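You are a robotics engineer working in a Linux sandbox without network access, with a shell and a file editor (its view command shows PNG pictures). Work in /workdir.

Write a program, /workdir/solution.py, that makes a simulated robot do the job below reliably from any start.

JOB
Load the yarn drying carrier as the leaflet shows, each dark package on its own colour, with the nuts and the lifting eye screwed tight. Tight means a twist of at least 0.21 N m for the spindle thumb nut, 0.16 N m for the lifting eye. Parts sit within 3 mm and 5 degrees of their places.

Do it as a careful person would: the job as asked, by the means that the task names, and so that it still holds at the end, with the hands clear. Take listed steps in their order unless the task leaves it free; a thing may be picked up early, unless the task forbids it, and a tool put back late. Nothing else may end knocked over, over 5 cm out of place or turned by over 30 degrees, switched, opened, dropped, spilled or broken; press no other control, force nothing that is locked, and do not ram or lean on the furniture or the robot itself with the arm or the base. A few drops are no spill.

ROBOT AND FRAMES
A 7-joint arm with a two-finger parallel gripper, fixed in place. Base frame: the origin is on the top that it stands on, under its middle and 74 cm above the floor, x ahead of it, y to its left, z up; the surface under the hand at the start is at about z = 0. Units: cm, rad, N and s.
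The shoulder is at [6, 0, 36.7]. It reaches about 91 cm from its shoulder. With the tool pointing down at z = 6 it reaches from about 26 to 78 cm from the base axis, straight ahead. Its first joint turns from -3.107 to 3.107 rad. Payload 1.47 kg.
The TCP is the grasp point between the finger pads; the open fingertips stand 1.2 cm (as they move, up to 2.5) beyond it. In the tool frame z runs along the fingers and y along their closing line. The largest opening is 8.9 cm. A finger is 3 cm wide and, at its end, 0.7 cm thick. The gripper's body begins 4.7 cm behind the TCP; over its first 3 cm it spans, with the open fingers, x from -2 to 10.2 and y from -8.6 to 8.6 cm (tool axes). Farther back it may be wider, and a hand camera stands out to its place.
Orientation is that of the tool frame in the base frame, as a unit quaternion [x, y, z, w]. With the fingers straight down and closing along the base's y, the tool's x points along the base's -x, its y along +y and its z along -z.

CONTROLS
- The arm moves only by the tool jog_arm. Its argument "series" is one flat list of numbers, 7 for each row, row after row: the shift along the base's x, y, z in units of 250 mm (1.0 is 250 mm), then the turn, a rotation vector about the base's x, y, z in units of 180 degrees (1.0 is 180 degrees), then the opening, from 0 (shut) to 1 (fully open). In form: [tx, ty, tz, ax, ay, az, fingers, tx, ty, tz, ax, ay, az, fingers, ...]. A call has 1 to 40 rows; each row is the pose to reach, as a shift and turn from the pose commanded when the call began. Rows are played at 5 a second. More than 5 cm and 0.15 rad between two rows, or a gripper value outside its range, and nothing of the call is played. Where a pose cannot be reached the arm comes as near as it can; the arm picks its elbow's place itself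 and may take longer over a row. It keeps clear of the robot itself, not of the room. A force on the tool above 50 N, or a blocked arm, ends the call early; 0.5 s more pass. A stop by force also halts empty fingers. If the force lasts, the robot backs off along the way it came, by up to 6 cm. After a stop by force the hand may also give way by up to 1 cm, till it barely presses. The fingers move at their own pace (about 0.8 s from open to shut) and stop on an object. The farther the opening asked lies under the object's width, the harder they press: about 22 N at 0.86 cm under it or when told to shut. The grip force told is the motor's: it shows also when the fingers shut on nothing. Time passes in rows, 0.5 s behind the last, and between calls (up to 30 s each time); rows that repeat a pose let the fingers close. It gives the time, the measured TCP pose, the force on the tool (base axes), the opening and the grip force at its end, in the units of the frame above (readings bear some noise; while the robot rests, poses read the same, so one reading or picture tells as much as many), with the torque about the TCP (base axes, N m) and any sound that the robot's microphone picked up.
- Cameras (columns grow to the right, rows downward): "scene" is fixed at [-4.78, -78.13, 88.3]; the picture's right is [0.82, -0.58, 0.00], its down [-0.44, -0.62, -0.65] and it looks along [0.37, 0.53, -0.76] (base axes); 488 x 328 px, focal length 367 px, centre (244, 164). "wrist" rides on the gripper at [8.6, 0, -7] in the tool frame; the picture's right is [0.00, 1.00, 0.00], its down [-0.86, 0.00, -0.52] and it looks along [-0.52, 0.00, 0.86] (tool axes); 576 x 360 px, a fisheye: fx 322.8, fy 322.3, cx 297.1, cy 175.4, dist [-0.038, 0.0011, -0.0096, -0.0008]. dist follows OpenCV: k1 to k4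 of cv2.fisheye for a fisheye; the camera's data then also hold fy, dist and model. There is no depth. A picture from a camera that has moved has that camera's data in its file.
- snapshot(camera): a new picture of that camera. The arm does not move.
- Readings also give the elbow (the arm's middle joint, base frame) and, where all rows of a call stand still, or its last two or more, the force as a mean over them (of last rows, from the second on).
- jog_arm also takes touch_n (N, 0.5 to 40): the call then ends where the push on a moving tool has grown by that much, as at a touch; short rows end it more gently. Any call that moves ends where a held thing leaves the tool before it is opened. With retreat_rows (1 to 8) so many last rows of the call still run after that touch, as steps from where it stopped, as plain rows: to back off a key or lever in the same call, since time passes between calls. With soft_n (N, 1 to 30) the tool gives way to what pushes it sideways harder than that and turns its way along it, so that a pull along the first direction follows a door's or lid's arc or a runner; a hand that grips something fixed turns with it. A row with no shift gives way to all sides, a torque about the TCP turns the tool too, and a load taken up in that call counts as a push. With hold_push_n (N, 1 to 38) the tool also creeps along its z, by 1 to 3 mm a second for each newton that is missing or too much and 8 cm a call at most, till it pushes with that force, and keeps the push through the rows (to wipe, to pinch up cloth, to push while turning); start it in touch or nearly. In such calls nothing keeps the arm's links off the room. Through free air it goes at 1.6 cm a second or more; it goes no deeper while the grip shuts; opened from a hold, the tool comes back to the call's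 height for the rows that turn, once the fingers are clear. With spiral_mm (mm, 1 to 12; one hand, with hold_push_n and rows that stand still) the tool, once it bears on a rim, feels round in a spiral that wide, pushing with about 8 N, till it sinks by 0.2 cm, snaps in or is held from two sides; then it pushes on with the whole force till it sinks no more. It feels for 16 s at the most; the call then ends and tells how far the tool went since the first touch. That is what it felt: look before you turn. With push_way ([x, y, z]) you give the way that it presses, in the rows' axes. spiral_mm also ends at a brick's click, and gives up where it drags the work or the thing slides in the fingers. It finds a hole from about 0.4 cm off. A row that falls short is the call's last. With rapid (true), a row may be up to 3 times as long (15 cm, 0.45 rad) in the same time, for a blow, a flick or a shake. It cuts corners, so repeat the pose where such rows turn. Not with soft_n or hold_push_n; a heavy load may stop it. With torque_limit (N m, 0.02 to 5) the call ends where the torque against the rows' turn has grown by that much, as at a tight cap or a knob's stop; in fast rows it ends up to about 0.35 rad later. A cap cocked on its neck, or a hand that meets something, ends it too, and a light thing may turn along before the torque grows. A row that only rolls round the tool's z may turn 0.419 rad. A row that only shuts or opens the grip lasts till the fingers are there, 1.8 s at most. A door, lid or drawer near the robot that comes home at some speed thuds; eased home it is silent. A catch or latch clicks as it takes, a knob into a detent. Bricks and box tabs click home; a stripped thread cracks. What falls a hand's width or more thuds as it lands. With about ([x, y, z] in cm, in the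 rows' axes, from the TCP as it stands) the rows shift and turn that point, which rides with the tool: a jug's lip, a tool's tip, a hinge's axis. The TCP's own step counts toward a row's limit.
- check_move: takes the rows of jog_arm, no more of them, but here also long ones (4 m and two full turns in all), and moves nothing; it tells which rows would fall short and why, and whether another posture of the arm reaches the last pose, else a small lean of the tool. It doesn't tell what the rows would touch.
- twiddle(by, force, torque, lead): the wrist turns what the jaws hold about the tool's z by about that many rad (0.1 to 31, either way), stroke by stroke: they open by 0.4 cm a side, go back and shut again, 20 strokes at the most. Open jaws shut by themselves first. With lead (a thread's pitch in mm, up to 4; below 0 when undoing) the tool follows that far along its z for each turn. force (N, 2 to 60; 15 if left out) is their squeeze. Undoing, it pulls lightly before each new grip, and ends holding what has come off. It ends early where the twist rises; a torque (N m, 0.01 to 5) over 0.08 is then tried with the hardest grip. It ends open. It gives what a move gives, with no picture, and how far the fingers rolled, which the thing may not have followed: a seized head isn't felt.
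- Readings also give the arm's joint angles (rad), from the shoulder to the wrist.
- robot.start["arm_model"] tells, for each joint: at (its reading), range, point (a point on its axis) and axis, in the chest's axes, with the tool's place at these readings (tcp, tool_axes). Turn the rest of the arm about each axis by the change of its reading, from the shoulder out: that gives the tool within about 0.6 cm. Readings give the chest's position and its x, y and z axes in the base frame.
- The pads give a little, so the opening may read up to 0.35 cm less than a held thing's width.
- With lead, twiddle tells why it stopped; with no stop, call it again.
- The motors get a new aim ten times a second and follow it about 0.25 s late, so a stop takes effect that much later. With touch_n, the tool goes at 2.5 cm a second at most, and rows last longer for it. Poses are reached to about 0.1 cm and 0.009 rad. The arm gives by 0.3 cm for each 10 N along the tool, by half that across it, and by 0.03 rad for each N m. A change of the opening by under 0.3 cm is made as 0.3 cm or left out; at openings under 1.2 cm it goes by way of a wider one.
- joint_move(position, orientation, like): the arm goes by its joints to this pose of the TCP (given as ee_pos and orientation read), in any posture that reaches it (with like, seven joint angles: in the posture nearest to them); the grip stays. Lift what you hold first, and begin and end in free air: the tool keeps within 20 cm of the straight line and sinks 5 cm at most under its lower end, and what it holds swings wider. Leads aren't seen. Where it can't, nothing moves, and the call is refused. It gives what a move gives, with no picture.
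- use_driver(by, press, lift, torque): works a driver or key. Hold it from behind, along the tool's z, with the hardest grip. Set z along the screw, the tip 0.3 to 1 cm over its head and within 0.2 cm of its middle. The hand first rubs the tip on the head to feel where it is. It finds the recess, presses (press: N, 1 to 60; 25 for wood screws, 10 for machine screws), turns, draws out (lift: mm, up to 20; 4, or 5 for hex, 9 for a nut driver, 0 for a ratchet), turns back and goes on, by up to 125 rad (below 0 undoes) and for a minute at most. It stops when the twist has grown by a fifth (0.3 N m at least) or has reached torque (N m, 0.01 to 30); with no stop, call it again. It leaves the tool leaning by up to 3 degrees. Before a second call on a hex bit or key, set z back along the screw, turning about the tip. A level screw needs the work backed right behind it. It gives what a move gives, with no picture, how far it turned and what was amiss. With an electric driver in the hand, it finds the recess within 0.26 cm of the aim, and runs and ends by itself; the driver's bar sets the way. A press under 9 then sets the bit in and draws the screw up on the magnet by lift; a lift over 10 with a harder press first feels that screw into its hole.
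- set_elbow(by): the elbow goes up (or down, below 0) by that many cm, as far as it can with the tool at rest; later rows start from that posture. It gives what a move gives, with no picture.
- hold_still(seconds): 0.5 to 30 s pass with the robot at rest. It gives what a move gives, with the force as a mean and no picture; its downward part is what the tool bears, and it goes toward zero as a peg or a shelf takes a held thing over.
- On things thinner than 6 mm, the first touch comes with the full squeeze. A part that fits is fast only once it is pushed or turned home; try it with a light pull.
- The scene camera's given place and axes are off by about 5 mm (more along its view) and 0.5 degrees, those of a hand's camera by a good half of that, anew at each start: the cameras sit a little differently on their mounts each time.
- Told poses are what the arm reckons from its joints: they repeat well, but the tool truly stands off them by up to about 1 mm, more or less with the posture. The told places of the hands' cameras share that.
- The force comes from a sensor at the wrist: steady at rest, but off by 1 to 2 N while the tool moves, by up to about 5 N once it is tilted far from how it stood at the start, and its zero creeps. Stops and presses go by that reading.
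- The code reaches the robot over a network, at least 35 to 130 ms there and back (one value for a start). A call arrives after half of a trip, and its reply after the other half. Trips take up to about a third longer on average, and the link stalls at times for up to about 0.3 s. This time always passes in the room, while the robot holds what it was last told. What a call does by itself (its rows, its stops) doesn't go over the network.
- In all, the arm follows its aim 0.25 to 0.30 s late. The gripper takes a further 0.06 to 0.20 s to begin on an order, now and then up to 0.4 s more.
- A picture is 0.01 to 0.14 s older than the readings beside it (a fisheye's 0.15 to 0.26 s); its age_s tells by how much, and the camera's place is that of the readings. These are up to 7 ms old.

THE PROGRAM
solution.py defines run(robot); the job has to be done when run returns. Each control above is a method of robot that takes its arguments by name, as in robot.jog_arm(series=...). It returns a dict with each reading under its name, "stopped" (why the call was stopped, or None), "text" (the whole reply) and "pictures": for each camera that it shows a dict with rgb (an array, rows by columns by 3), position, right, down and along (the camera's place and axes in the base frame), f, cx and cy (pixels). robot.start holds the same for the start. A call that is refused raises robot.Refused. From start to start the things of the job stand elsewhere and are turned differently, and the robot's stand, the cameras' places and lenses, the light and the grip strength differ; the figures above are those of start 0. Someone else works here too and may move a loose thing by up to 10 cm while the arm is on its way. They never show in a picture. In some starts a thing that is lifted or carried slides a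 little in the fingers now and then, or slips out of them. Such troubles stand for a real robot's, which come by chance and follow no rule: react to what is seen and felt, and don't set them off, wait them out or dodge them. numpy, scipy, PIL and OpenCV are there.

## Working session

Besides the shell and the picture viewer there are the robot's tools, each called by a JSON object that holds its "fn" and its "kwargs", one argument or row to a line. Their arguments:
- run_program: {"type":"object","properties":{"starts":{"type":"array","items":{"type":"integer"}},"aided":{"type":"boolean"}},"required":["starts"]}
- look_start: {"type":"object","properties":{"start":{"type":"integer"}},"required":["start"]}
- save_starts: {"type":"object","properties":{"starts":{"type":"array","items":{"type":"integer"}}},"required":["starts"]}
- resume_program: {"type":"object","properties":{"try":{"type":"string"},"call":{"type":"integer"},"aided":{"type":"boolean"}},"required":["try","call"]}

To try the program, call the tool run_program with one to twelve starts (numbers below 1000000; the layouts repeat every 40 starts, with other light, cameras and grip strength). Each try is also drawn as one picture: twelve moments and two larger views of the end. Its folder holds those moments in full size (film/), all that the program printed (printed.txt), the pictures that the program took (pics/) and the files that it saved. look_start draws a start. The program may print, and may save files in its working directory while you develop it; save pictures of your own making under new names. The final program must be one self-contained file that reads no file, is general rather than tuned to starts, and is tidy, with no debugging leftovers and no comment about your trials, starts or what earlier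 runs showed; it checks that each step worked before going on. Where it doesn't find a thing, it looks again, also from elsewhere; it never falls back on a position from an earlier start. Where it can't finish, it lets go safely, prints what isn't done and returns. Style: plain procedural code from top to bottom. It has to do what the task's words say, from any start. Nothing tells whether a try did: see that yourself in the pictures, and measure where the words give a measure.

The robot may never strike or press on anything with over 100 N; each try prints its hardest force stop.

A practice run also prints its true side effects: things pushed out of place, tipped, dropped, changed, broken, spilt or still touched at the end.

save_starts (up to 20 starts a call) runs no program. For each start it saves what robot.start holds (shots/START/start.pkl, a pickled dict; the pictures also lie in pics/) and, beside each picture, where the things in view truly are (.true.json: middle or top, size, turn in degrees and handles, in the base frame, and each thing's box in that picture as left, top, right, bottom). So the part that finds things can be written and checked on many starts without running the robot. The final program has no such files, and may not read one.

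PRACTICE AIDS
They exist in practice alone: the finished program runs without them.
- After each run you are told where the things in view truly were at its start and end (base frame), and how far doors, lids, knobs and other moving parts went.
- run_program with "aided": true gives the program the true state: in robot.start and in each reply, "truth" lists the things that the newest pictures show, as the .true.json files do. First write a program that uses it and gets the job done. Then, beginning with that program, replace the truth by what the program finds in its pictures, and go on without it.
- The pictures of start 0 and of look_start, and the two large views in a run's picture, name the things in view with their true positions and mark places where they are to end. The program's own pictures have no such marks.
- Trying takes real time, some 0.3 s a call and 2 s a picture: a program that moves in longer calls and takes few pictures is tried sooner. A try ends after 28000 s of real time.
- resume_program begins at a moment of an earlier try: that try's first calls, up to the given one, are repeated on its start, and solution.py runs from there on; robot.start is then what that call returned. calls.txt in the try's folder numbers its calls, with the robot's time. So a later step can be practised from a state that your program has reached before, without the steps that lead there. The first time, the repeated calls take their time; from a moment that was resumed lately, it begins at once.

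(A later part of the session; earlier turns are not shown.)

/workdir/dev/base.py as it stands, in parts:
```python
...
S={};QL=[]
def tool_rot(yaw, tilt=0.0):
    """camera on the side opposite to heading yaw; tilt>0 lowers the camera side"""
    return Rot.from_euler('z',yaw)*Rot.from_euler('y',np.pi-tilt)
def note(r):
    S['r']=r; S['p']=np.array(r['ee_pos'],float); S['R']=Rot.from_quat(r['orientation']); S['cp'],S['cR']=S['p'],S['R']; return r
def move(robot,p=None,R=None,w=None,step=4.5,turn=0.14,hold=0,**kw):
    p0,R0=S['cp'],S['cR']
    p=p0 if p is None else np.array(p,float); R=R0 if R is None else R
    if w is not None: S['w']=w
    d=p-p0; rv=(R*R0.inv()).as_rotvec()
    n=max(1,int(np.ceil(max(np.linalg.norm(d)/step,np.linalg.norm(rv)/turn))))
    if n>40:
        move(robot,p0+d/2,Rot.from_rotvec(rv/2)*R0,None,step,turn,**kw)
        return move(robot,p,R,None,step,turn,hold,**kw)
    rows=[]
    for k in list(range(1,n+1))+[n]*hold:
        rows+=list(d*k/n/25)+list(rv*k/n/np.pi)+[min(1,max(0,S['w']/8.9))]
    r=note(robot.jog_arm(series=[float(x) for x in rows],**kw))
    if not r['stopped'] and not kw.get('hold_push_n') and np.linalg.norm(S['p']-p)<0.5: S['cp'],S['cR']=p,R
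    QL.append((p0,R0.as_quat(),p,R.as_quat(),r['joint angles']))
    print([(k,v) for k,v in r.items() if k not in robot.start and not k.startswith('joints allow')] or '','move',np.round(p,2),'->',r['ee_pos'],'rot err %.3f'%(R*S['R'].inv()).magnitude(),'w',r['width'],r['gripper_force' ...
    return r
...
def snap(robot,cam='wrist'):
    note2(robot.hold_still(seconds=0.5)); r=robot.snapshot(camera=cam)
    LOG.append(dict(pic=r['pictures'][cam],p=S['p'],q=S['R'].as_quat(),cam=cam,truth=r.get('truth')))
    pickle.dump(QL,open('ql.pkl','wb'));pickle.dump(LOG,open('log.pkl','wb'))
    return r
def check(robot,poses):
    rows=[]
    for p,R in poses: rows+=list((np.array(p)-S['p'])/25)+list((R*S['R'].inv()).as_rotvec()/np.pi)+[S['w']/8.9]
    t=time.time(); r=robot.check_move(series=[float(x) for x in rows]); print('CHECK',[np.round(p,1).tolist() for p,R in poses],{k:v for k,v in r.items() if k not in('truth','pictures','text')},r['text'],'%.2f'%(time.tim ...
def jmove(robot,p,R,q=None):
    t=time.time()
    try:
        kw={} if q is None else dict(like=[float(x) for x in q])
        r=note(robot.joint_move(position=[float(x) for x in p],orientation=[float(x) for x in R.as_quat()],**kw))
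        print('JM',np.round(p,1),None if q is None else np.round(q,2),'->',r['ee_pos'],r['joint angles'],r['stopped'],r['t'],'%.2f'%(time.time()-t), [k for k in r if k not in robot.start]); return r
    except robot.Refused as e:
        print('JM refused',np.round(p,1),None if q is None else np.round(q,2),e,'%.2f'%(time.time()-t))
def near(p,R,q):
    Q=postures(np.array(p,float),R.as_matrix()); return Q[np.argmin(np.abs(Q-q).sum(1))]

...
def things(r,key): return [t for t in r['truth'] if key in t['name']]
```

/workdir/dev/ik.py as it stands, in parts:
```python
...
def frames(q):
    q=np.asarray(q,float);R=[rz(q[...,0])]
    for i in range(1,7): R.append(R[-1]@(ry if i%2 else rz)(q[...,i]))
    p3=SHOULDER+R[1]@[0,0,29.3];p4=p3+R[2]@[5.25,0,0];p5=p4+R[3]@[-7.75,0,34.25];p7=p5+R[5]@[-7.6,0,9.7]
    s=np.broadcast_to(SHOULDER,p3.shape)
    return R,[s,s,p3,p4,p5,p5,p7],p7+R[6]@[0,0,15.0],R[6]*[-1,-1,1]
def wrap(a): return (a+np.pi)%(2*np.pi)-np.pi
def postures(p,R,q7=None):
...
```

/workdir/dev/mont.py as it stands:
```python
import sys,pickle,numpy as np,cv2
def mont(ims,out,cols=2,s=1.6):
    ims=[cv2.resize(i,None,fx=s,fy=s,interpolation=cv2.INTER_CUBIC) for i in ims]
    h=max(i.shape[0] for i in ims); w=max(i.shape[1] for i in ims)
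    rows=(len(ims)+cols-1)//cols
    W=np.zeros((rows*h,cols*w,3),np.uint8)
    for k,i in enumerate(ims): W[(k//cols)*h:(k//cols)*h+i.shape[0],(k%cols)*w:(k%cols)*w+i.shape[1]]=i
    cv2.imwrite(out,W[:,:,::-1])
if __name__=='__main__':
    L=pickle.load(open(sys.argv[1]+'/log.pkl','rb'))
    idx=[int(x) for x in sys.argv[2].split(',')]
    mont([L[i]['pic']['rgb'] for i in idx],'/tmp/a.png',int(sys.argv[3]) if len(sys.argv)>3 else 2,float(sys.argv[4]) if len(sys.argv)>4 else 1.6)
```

View /tmp/a.png

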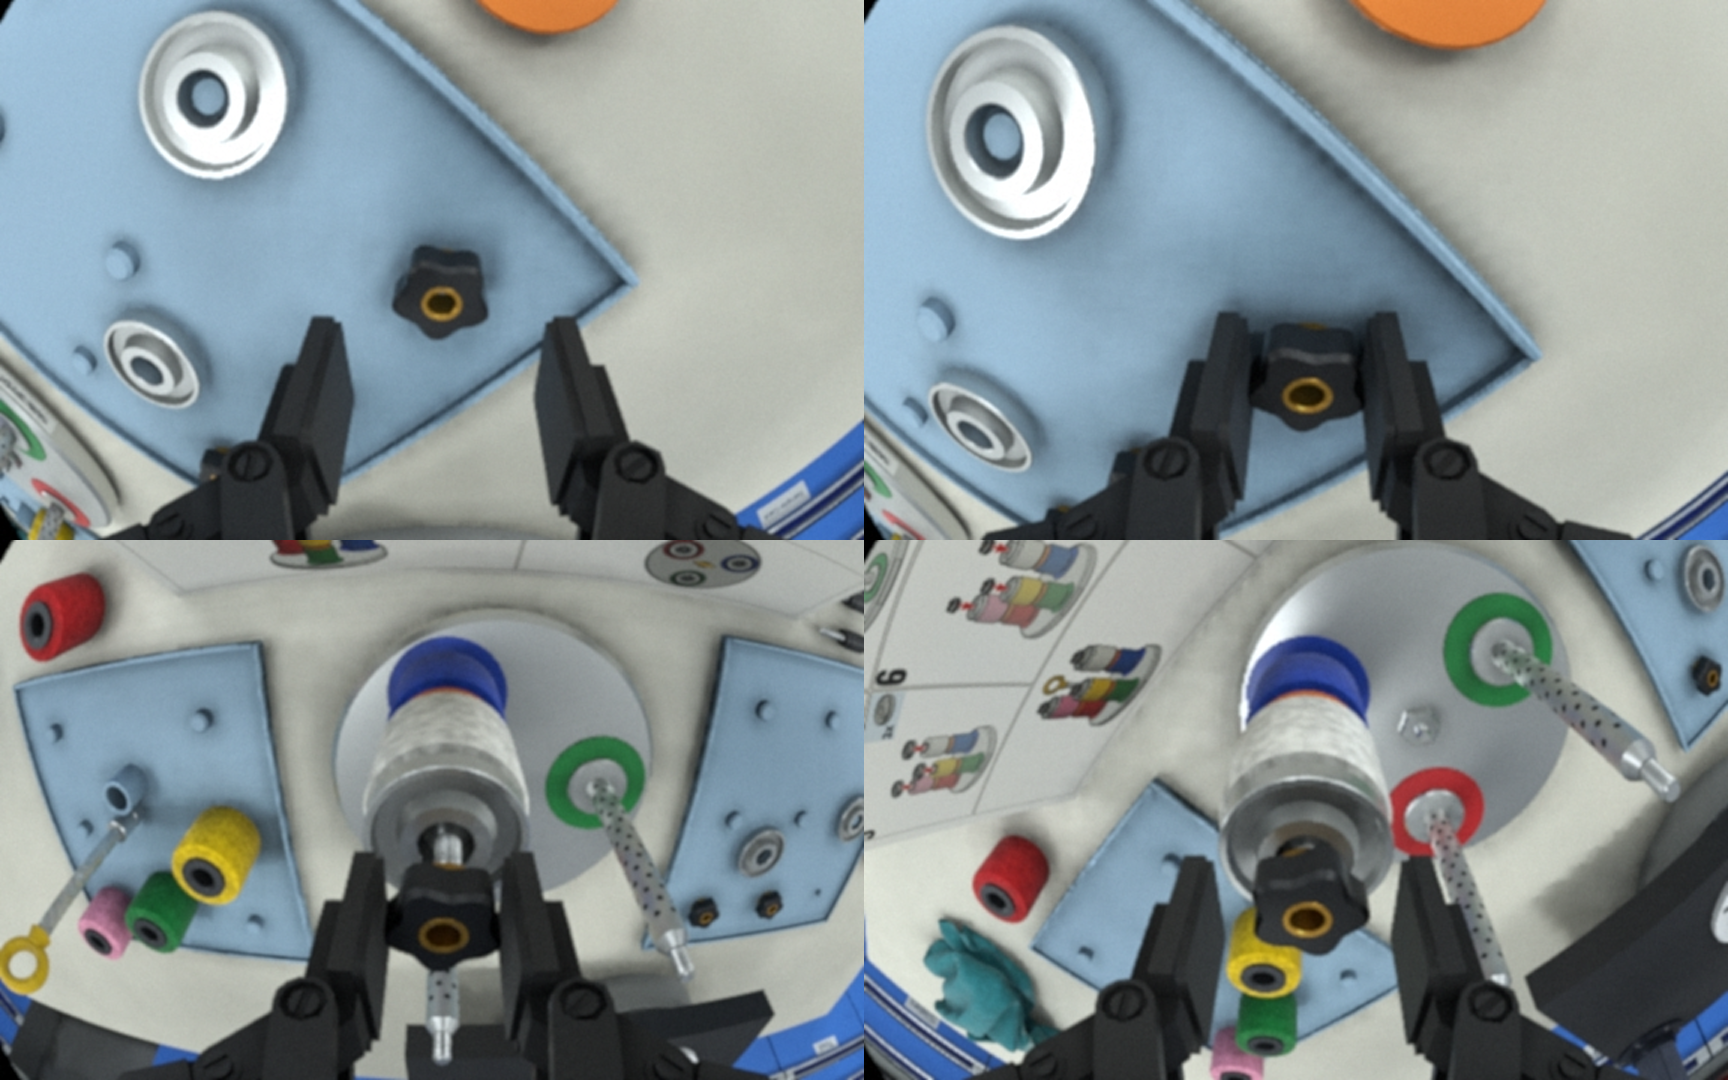

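```bash
cd /workdir; python3 - <<'E'
s=open('dev/base.py').read()
i=s.index("    print([(k,v)"); j=s.index("\n",i)
s=s[:i]+"    show('move',r)"+s[j:]
s+='''
def show(tag,r):
    skip=('text','truth','pictures','chest axes','chest position','ee_pos','orientation','wrist_force','wrist_torque','width','gripper_force','joint angles','elbow','t','stopped','stops so far')
    print(tag,'t',r['t'],r['ee_pos'],'w',r['width'],'F',r['wrist_force'],'T',r['wrist_torque'],'q',np.round(r['joint angles'],2).tolist(),{k:str(v)[:150] for k,v in r.items() if k not in skip and not k.startswith('joints allow')} or '')
def tw(robot,**kw):
    r=note(robot.twiddle(**kw)); S['w']=r['width']; show('TW %s'%kw,r); return r
def roll(robot,a,rate=0.41,dz=0,hold=0,**kw):
    n=int(np.ceil(abs(a)/rate)); rows=[]
    for k in list(range(1,n+1))+[n]*hold: rows+=[0,0,dz*k/n/25,0,0,-a*k/n/np.pi,S['w']/8.9]
    p,R=S['cp']+[0,0,dz],Rot.from_rotvec([0,0,-a])*S['cR']
    r=note(robot.jog_arm(series=[float(x) for x in rows],**kw)); show('roll %.2f'%a,r)
    if not r['stopped'] and not kw.get('hold_push_n'): S['cp'],S['cR']=p,R
    return r
def tr(r,key): print('   TRUE',[(t['centre'],t['yaw'],t['tilt'],t['foot_top_z']) for t in things(r,key) if t['centre'][2]>5])
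'''
open('dev/base.py','w').write(s)
E
cat > dev/e1.py <<'E'
def run(robot):
    note(robot.start); S['w']=5
    out=tool_rot(np.pi); sp=np.array([39.9,18.3])
    xy=[20.5,-21.2]
    move(robot,[32,-10,30],out); move(robot,[*xy,20],tool_rot(np.pi-0.8)); move(robot,[*xy,7])
    move(robot,[*xy,3.2],step=2); move(robot,w=1)
    move(robot,[*xy,20]);move(robot,[32,-10,30],out); move(robot,[*sp,30]); roll(robot,-2.7); move(robot,[*sp,21.2])
    move(robot,hold=3,hold_push_n=5,spiral_mm=3); r=snap(robot); tr(r,'nut')
    for k in range(8):
        r=roll(robot,5.03,rate=0.41 if k<5 else 0.2,dz=-0.1,torque_limit=0.1)
        if r['stopped']: break
        move(robot,w=4.2); roll(robot,-5.03); r=move(robot,w=1); tr(r,'nut')
    r=snap(robot); tr(r,'nut'); tr(r,'carrier'); show('still',S['r'])
    tw(robot,by=6,lead=1.25,torque=0.3); r=snap(robot); tr(r,'nut'); tr(r,'carrier')
    move(robot,[*sp,32],w=6); roll(robot,-S['r']['joint angles'][6])
    e=np.array([31.4,42.5])
    move(robot,[*e,32],tool_rot(np.pi+0.9)); snap(robot)
    move(robot,[*e,25]); snap(robot)
    roll(robot,1.57); snap(robot)
    roll(robot,-3.14); snap(robot)
E
cat dev/base.py dev/ik.py dev/e1.py > solution.py
```

```text
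(no output)
```

{"fn": "resume_program", "kwargs": {
  "try": "runs/006_start33",
  "call": 103,
  "aided": true
}}

```text
start 33: the program ran to its end; ended at 214 s after 41 calls; force stops 0; side effects: none; picture: runs/008_start33/film.png
truly, at the start (base frame, cm): drying carrier middle [34.2, 15.1, 9.2], turned -1.0 degrees; red yarn package middle [48.1, 44.9, 2.9], turned -80.0 degrees; pink yarn package middle [19.5, 51.1, 3.4], turned -91.0 degrees; package spacer middle [39.5, -4.8, 1.1], turned -90.0 degrees; top plate middle [26.7, -9.1, 1.1], turned -17.0 degrees; green yarn package middle [22.1, 43.0, 3.4], turned -113.0 degrees; yellow yarn package middle [28.8, 35.0, 3.4], turned -91.0 degrees; package spacer middle [39.1, -33.8, 0.6], turned -85.0 degrees; top plate middle [35.7, -12.0, 1.1], turned -15.0 degrees; blue yarn package middle [29.0, 51.0, 3.4], turned -91.0 degrees; white yarn package middle [38.5, 50.8, 3.4], turned -91.0 degrees; package spacer middle [25.8, -30.6, 0.6], turned 163.0 degrees; top plate middle [30.0, -21.2, 1.1], turned -90.0 degrees; spindle thumb nut middle [20.5, -4.8, 1.4], turned -90.0 degrees; spindle thumb nut middle [20.5, -13.0, 1.4], turned -90.0 degrees; spindle thumb nut middle [20.5, -21.2, 1.4], turned -90.0 degrees
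truly, at the end (base frame, cm): drying carrier middle [34.2, 15.1, 9.2], turned -1.0 degrees; red yarn package middle [48.1, 44.9, 2.9], turned -80.0 degrees; pink yarn package middle [19.5, 51.1, 3.4], turned -91.0 degrees; package spacer middle [40.0, 18.2, 9.4], turned -122.0 degrees; top plate middle [26.7, -9.1, 1.1], turned -17.0 degrees; green yarn package middle [22.1, 43.0, 3.4], turned -113.0 degrees; yellow yarn package middle [28.8, 35.0, 3.4], turned -91.0 degrees; package spacer middle [39.1, -33.8, 0.6], turned -85.0 degrees; top plate middle [40.0, 18.3, 16.4], turned -72.0 degrees; blue yarn package middle [40.0, 18.2, 5.9], turned -122.0 degrees; white yarn package middle [40.0, 18.2, 12.9], turned -126.0 degrees; package spacer middle [25.8, -30.6, 0.6], turned 163.0 degrees; top plate middle [30.0, -21.2, 1.1], turned -90.0 degrees; spindle thumb nut middle [20.5, -4.8, 1.4], turned -90.0 degrees; spindle thumb nut middle [20.5, -13.0, 1.4], turned -90.0 degrees; spindle thumb nut middle [20.0, -24.1, 1.4], turned 72.0 degrees
-0.47, 0.88]'}
roll -5.03 t 163.7 [39.92, 18.28, 19.33] w 4.23 F [0.1, -0.3, -0.2] T [0.04, 0.04, 0.01] q [0.18, -0.05, 0.32, 2.52, 0.03, 0.67, -2.23] 
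move t 165.2 [39.96, 18.28, 19.44] w 1.07 F [-0.1, -1.3, 3.0] T [0.04, 0.01, 0.0] q [0.18, -0.05, 0.32, 2.52, 0.03, 0.67, -2.23] {'mean force': '[-0.15, -0.97, 1.84]'}
   TRUE []
roll 5.03 t 169.3 [39.84, 18.29, 19.46] w 0.99 F [-1.6, -1.7, 6.2] T [0.07, 0.09, 0.02] q [0.03, -0.06, 0.48, 2.52, 0.03, 0.68, 2.81] 
move t 171.0 [39.79, 18.28, 19.45] w 4.21 F [0.1, -0.3, -0.2] T [0.05, 0.01, 0.01] q [0.03, -0.06, 0.48, 2.52, 0.04, 0.68, 2.81] {'mean force': '[0.01, -0.41, 0.27]'}
roll -5.03 t 174.3 [39.9, 18.33, 19.21] w 4.23 F [0.0, -0.2, -0.1] T [0.04, 0.02, 0.0] q [0.22, -0.05, 0.27, 2.52, 0.03, 0.67, -2.23] 
move t 175.6 [39.89, 18.28, 19.2] w 2.73 F [-0.2, -2.9, 0.2] T [0.0, 0.01, 0.01] q [0.22, -0.05, 0.27, 2.52, 0.02, 0.67, -2.23] {'mean force': '[-0.09, -1.87, 0.2]'}
   TRUE []
roll 5.03 t 176.9 [39.91, 18.33, 19.46] w 1.04 F [-0.9, -0.7, 0.4] T [0.04, 0.06, 0.0] q [0.21, -0.05, 0.29, 2.52, 0.03, 0.68, -1.54] {'stopped in row 3': 'the held thing left the tool; the commanded pose is now the measured one'}
   TRUE []
   TRUE [([34.2, 15.1, 9.2], -1.0, 0, [0.0, 18.3])]
still t 178.1 [39.92, 18.33, 19.46] w 1.04 F [-1.1, -0.6, 0.3] T [0.07, 0.07, 0.0] q [0.21, -0.05, 0.29, 2.52, 0.03, 0.68, -1.54] {'mean force': '[-1.15, -0.49, 0.22]'}
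TW {'by': 6, 'lead': 1.25, 'torque': 0.3} t 197.3 [39.72, 18.16, 19.49] w 1.39 F [0.2, -0.5, -0.1] T [0.07, 0.04, 0.0] q [0.14, -0.07, 0.36, 2.54, 0.04, 0.67, 1.3] {'mean force': '[0.56, -0.1, -0.26]', 'fingers rolled': '6.004', 'strokes': '3'}
   TRUE []
   TRUE [([34.2, 15.1, 9.2], -1.0, 0, [0.0, 18.3])]
move t 200.0 [39.93, 18.33, 32.03] w 6.0 F [0.1, -0.4, 0.1] T [0.07, 0.02, 0.01] q [0.14, -0.29, 0.32, 2.34, 0.11, 1.08, 1.24] 
roll -1.24 t 201.5 [39.97, 18.33, 31.98] w 6.0 F [0.2, 0.0, -0.2] T [0.0, 0.04, 0.01] q [0.3, -0.27, 0.19, 2.34, 0.05, 1.08, 0.04] 
move t 203.6 [31.44, 42.62, 31.99] w 6.0 F [0.1, -0.1, -0.2] T [0.03, 0.02, 0.02] q [0.56, 0.11, 0.5, 1.95, -0.06, 1.1, 0.18] 
move t 206.0 [31.44, 42.5, 24.96] w 6.0 F [0.0, -0.1, -0.1] T [0.01, 0.02, 0.0] q [0.57, 0.2, 0.48, 2.06, -0.12, 0.92, 0.22] 
roll 1.57 t 208.9 [31.42, 42.57, 25.02] w 6.0 F [0.1, -0.1, -0.2] T [0.01, 0.02, 0.01] q [0.71, 0.18, 0.34, 2.06, -0.08, 0.92, 1.76] 
roll -3.14 t 212.6 [31.43, 42.57, 24.98] w 6.0 F [-0.2, -0.2, -0.2] T [0.02, -0.01, 0.0] q [0.41, 0.21, 0.65, 2.06, -0.16, 0.91, -1.32]
```

```bash
cd /workdir; d=$(ls -d runs/* | tail -1); echo $d; tail -n +9 $d/printed.txt | cut -c1-420
```

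```text
runs/008_start33
roll -2.70 t 149.3 [39.92, 18.28, 30.01] w 1.04 F [0.2, -0.3, 0.0] T [0.03, 0.04, 0.0] q [0.11, -0.27, 0.36, 2.38, 0.12, 1.01, -2.31] 
move t 150.4 [39.89, 18.37, 21.17] w 1.04 F [-0.1, -0.6, -0.3] T [0.11, 0.01, 0.0] q [0.11, -0.1, 0.39, 2.51, 0.06, 0.73, -2.25] 
move t 154.2 [39.87, 18.32, 19.47] w 1.04 F [-0.2, -0.4, 0.6] T [0.01, 0.01, 0.0] q [0.1, -0.06, 0.39, 2.52, 0.04, 0.68, -2.23] {'mean force': '[-0.52, -0.72, 2.0]', 'the tool went since the first touch': '[0.01, -0.02, -1.09]', 'stopped in row 4': 'it sank and bears again, or is held from two sides; the commanded pose is now the measured one'}
   TRUE []
roll 5.03 t 158.9 [39.87, 18.32, 19.46] w 1.04 F [-0.3, -0.4, 2.8] T [0.01, 0.03, 0.02] q [-0.05, -0.06, 0.55, 2.52, 0.05, 0.67, 2.8] 
move t 160.2 [39.87, 18.31, 19.35] w 4.23 F [0.1, -0.3, -0.1] T [0.05, 0.03, 0.0] q [-0.05, -0.06, 0.55, 2.52, 0.04, 0.67, 2.79] {'mean force': '[-0.09, -0.47, 0.88]'}
roll -5.03 t 163.7 [39.92, 18.28, 19.33] w 4.23 F [0.1, -0.3, -0.2] T [0.04, 0.04, 0.01] q [0.18, -0.05, 0.32, 2.52, 0.03, 0.67, -2.23] 
move t 165.2 [39.96, 18.28, 19.44] w 1.07 F [-0.1, -1.3, 3.0] T [0.04, 0.01, 0.0] q [0.18, -0.05, 0.32, 2.52, 0.03, 0.67, -2.23] {'mean force': '[-0.15, -0.97, 1.84]'}
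   TRUE []
roll 5.03 t 169.3 [39.84, 18.29, 19.46] w 0.99 F [-1.6, -1.7, 6.2] T [0.07, 0.09, 0.02] q [0.03, -0.06, 0.48, 2.52, 0.03, 0.68, 2.81] 
move t 171.0 [39.79, 18.28, 19.45] w 4.21 F [0.1, -0.3, -0.2] T [0.05, 0.01, 0.01] q [0.03, -0.06, 0.48, 2.52, 0.04, 0.68, 2.81] {'mean force': '[0.01, -0.41, 0.27]'}
roll -5.03 t 174.3 [39.9, 18.33, 19.21] w 4.23 F [0.0, -0.2, -0.1] T [0.04, 0.02, 0.0] q [0.22, -0.05, 0.27, 2.52, 0.03, 0.67, -2.23] 
move t 175.6 [39.89, 18.28, 19.2] w 2.73 F [-0.2, -2.9, 0.2] T [0.0, 0.01, 0.01] q [0.22, -0.05, 0.27, 2.52, 0.02, 0.67, -2.23] {'mean force': '[-0.09, -1.87, 0.2]'}
   TRUE []
roll 5.03 t 176.9 [39.91, 18.33, 19.46] w 1.04 F [-0.9, -0.7, 0.4] T [0.04, 0.06, 0.0] q [0.21, -0.05, 0.29, 2.52, 0.03, 0.68, -1.54] {'stopped in row 3': 'the held thing left the tool; the commanded pose is now the measured one'}
   TRUE []
   TRUE [([34.2, 15.1, 9.2], -1.0, 0, [0.0, 18.3])]
still t 178.1 [39.92, 18.33, 19.46] w 1.04 F [-1.1, -0.6, 0.3] T [0.07, 0.07, 0.0] q [0.21, -0.05, 0.29, 2.52, 0.03, 0.68, -1.54] {'mean force': '[-1.15, -0.49, 0.22]'}
TW {'by': 6, 'lead': 1.25, 'torque': 0.3} t 197.3 [39.72, 18.16, 19.49] w 1.39 F [0.2, -0.5, -0.1] T [0.07, 0.04, 0.0] q [0.14, -0.07, 0.36, 2.54, 0.04, 0.67, 1.3] {'mean force': '[0.56, -0.1, -0.26]', 'fingers rolled': '6.004', 'strokes': '3'}
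   TRUE []
   TRUE [([34.2, 15.1, 9.2], -1.0, 0, [0.0, 18.3])]
move t 200.0 [39.93, 18.33, 32.03] w 6.0 F [0.1, -0.4, 0.1] T [0.07, 0.02, 0.01] q [0.14, -0.29, 0.32, 2.34, 0.11, 1.08, 1.24] 
roll -1.24 t 201.5 [39.97, 18.33, 31.98] w 6.0 F [0.2, 0.0, -0.2] T [0.0, 0.04, 0.01] q [0.3, -0.27, 0.19, 2.34, 0.05, 1.08, 0.04] 
move t 203.6 [31.44, 42.62, 31.99] w 6.0 F [0.1, -0.1, -0.2] T [0.03, 0.02, 0.02] q [0.56, 0.11, 0.5, 1.95, -0.06, 1.1, 0.18] 
move t 206.0 [31.44, 42.5, 24.96] w 6.0 F [0.0, -0.1, -0.1] T [0.01, 0.02, 0.0] q [0.57, 0.2, 0.48, 2.06, -0.12, 0.92, 0.22] 
roll 1.57 t 208.9 [31.42, 42.57, 25.02] w 6.0 F [0.1, -0.1, -0.2] T [0.01, 0.02, 0.01] q [0.71, 0.18, 0.34, 2.06, -0.08, 0.92, 1.76] 
roll -3.14 t 212.6 [31.43, 42.57, 24.98] w 6.0 F [-0.2, -0.2, -0.2] T [0.02, -0.01, 0.0] q [0.41, 0.21, 0.65, 2.06, -0.16, 0.91, -1.32] 
```

```bash
cd /workdir; head -8 runs/008_start33/printed.txt | cut -c1-300; python3 dev/mont.py runs/008_start33 3,4,5,6 2 1.5
```

```text
move t 135.8 [31.9, -10.03, 30.05] w 5.05 F [0.0, -0.2, -0.1] T [0.03, 0.03, 0.0] q [-0.54, -0.67, 0.15, 2.7, 0.11, 1.12, -0.47] 
move t 137.7 [20.45, -21.26, 19.95] w 5.05 F [0.0, -0.7, -0.1] T [0.09, 0.01, 0.0] q [-0.96, -0.55, -0.02, 2.94, -0.0, 0.75, -0.18] 
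move t 139.1 [20.43, -21.23, 7.03] w 5.05 F [0.3, -0.9, 0.0] T [0.09, 0.05, -0.01] q [-0.94, 0.1, -0.01, 2.98, 0.11, 0.07, -0.26] 
move t 140.2 [20.52, -21.23, 3.23] w 5.05 F [0.0, -0.2, 0.0] T [0.03, 0.01, 0.01] q [-1.01, 0.32, 0.07, 2.93, 0.14, -0.11, -0.29] 
move t 141.6 [20.5, -21.2, 3.23] w 3.07 F [0.1, 0.0, -0.1] T [0.03, 0.01, 0.0] q [-1.01, 0.32, 0.07, 2.93, 0.14, -0.11, -0.29] {'mean force': '[-0.01, -0.21, 0.05]'}
move t 143.1 [20.42, -21.22, 20.03] w 1.04 F [0.0, -0.2, 0.2] T [0.03, 0.01, 0.0] q [-0.97, -0.56, -0.01, 2.95, 0.0, 0.75, -0.18] {'heard': 'thud', 'stopped in row 4': 'the held thing left the tool; the commanded pose is now the measured one'}
move t 145.1 [32.06, -9.95, 30.04] w 1.04 F [0.0, -0.2, 0.0] T [0.03, 0.0, 0.0] q [-0.52, -0.67, 0.14, 2.69, 0.09, 1.11, -0.44] 
move t 147.2 [39.87, 18.38, 29.98] w 1.04 F [0.1, -0.3, -0.1] T [0.04, 0.01, 0.01] q [-0.31, -0.34, 0.76, 2.37, 0.26, 1.04, 0.28] 
```

View /tmp/a.png

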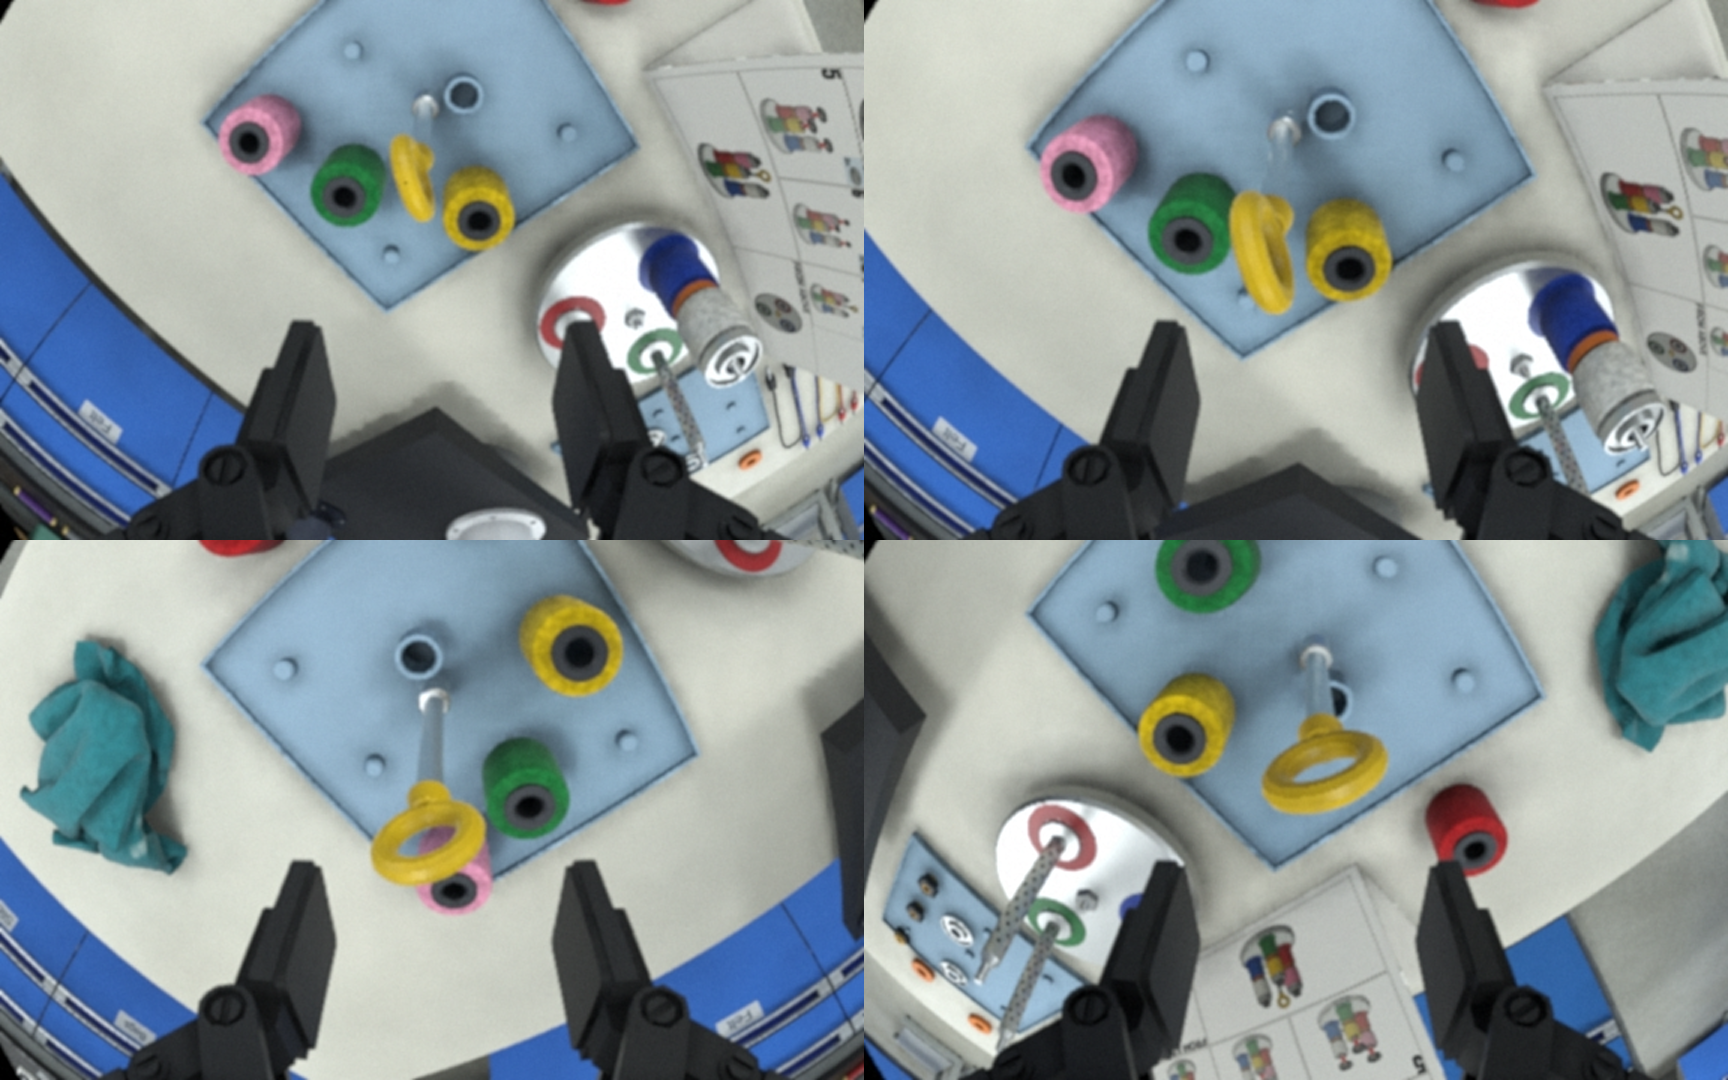

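```bash
cd /workdir; cat > dev/e1.py <<'E'
def jq(robot,q):
    f=frames(np.array(q,float)); return jmove(robot,f[2],Rot.from_matrix(f[3]),q)
def pick_phi(p,R,phi):
    Q=postures(np.array(p,float),R.as_matrix()); f=frames(Q)
    d=f[1][4]-f[1][6]; a=np.arctan2(p[1],p[0]-6)
    ph=wrap(np.arctan2(d[:,1],d[:,0])-a-np.pi)
    return Q[np.argmin(10*np.abs(wrap(ph-phi))-f[1][3][:,2]/10+np.abs(Q[:,2])*0.3)]
def run(robot):
    note(robot.start); S['w']=8.9
    x=robot.start['ee_pos'][0]; out=tool_rot(np.pi)
    move(robot,S['p']*[1,1,0]+[0,0,40])
    jmove(robot,[36,0,40],out,near([36,0,40],out,[0,0,0,2,0,1,0]))
    if abs(x-45.87)<0.1:  # hand shape
        c=robot.start['pictures']['scene']; a=np.arctan2(c['along'][1],c['along'][0])
        p=c['position']+48*np.array([np.cos(a),np.sin(a),0]); p[2]=23; print(p)
        move(robot,[25,45,40],tool_rot(np.pi+1.1)); move(robot,p+[0,0,8])
        for yaw,w in ((a+1.5*np.pi,8.9),(a+2*np.pi,8.9),(a+2*np.pi,6.6),(a+2*np.pi,4),(a+2*np.pi,1),(a+2.5*np.pi,4)):
            move(robot,p,tool_rot(yaw),w=w,hold=2); snap(robot,'scene')
    elif abs(x-18.52)<0.1:  # flipped
        p=[34,-6,36]
        for phi,yaw in ((0.8,0),(1.57,0),(2.3,0.8),(2.7,1.2)):
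            R=tool_rot(np.pi+yaw); jmove(robot,p,R,pick_phi(p,R,phi))
        for yaw in (1.2,0.6,0.2):
            R=tool_rot(np.pi+yaw); move(robot,[30,-6,30],R)
            for xx in (22,20,19,18,17):
                check(robot,[([22,-6,26],R),([xx,-6,20],R),([xx,-6,2.5],R)])
        R=tool_rot(np.pi+0.6)
        move(robot,[22,-6,28],R,w=4); move(robot,[20,-6,20]); snap(robot,'scene')
        roll(robot,2); roll(robot,-2); roll(robot,-1); roll(robot,1)
        move(robot,[20,-6,12]); move(robot,[20,-6,4]); snap(robot,'scene')
        move(robot,[20,-6,21]); tw(robot,by=6)
    else:
        jmove(robot,[30,-12,30],out)
        jmove(robot,[27,-17,12],out)
        jmove(robot,[30,-12,30],out)
        jmove(robot,[56,-12,10],out)
        jmove(robot,[30,-12,30],out)
        R=tool_rot(np.pi+0.5); jmove(robot,[36,3,12],R,near([36,3,12],R,[0,0,0,2,0,1,0]))
        R=tool_rot(np.pi-0.8); jmove(robot,[30,-42,12],R,near([30,-42,12],R,[0,0,0,2,0,1,0]))
        move(robot,[30,-42,30]); move(robot,[30,-17.5,30],tool_rot(np.pi),w=0);move(robot,[26.8,-17.5,12])
        move(robot,[26.8,-25,12],step=0.15,touch_n=12); r=snap(robot,'scene'); tr(r,'carrier'); show('s',S['r'])
        move(robot,[26.8,-17.5,12]);move(robot,[26.8,-17.5,30]);move(robot,[36,-23.1,30]);move(robot,[36,-23.1,18])
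        for k in range(6):
            move(robot,[32.2-0.15*k,-23.1,18],step=0.5,hold=3)
        r=snap(robot,'scene'); tr(r,'carrier')
E
cat dev/base.py dev/ik.py dev/e1.py > solution.py
```

```text
(no output)
```

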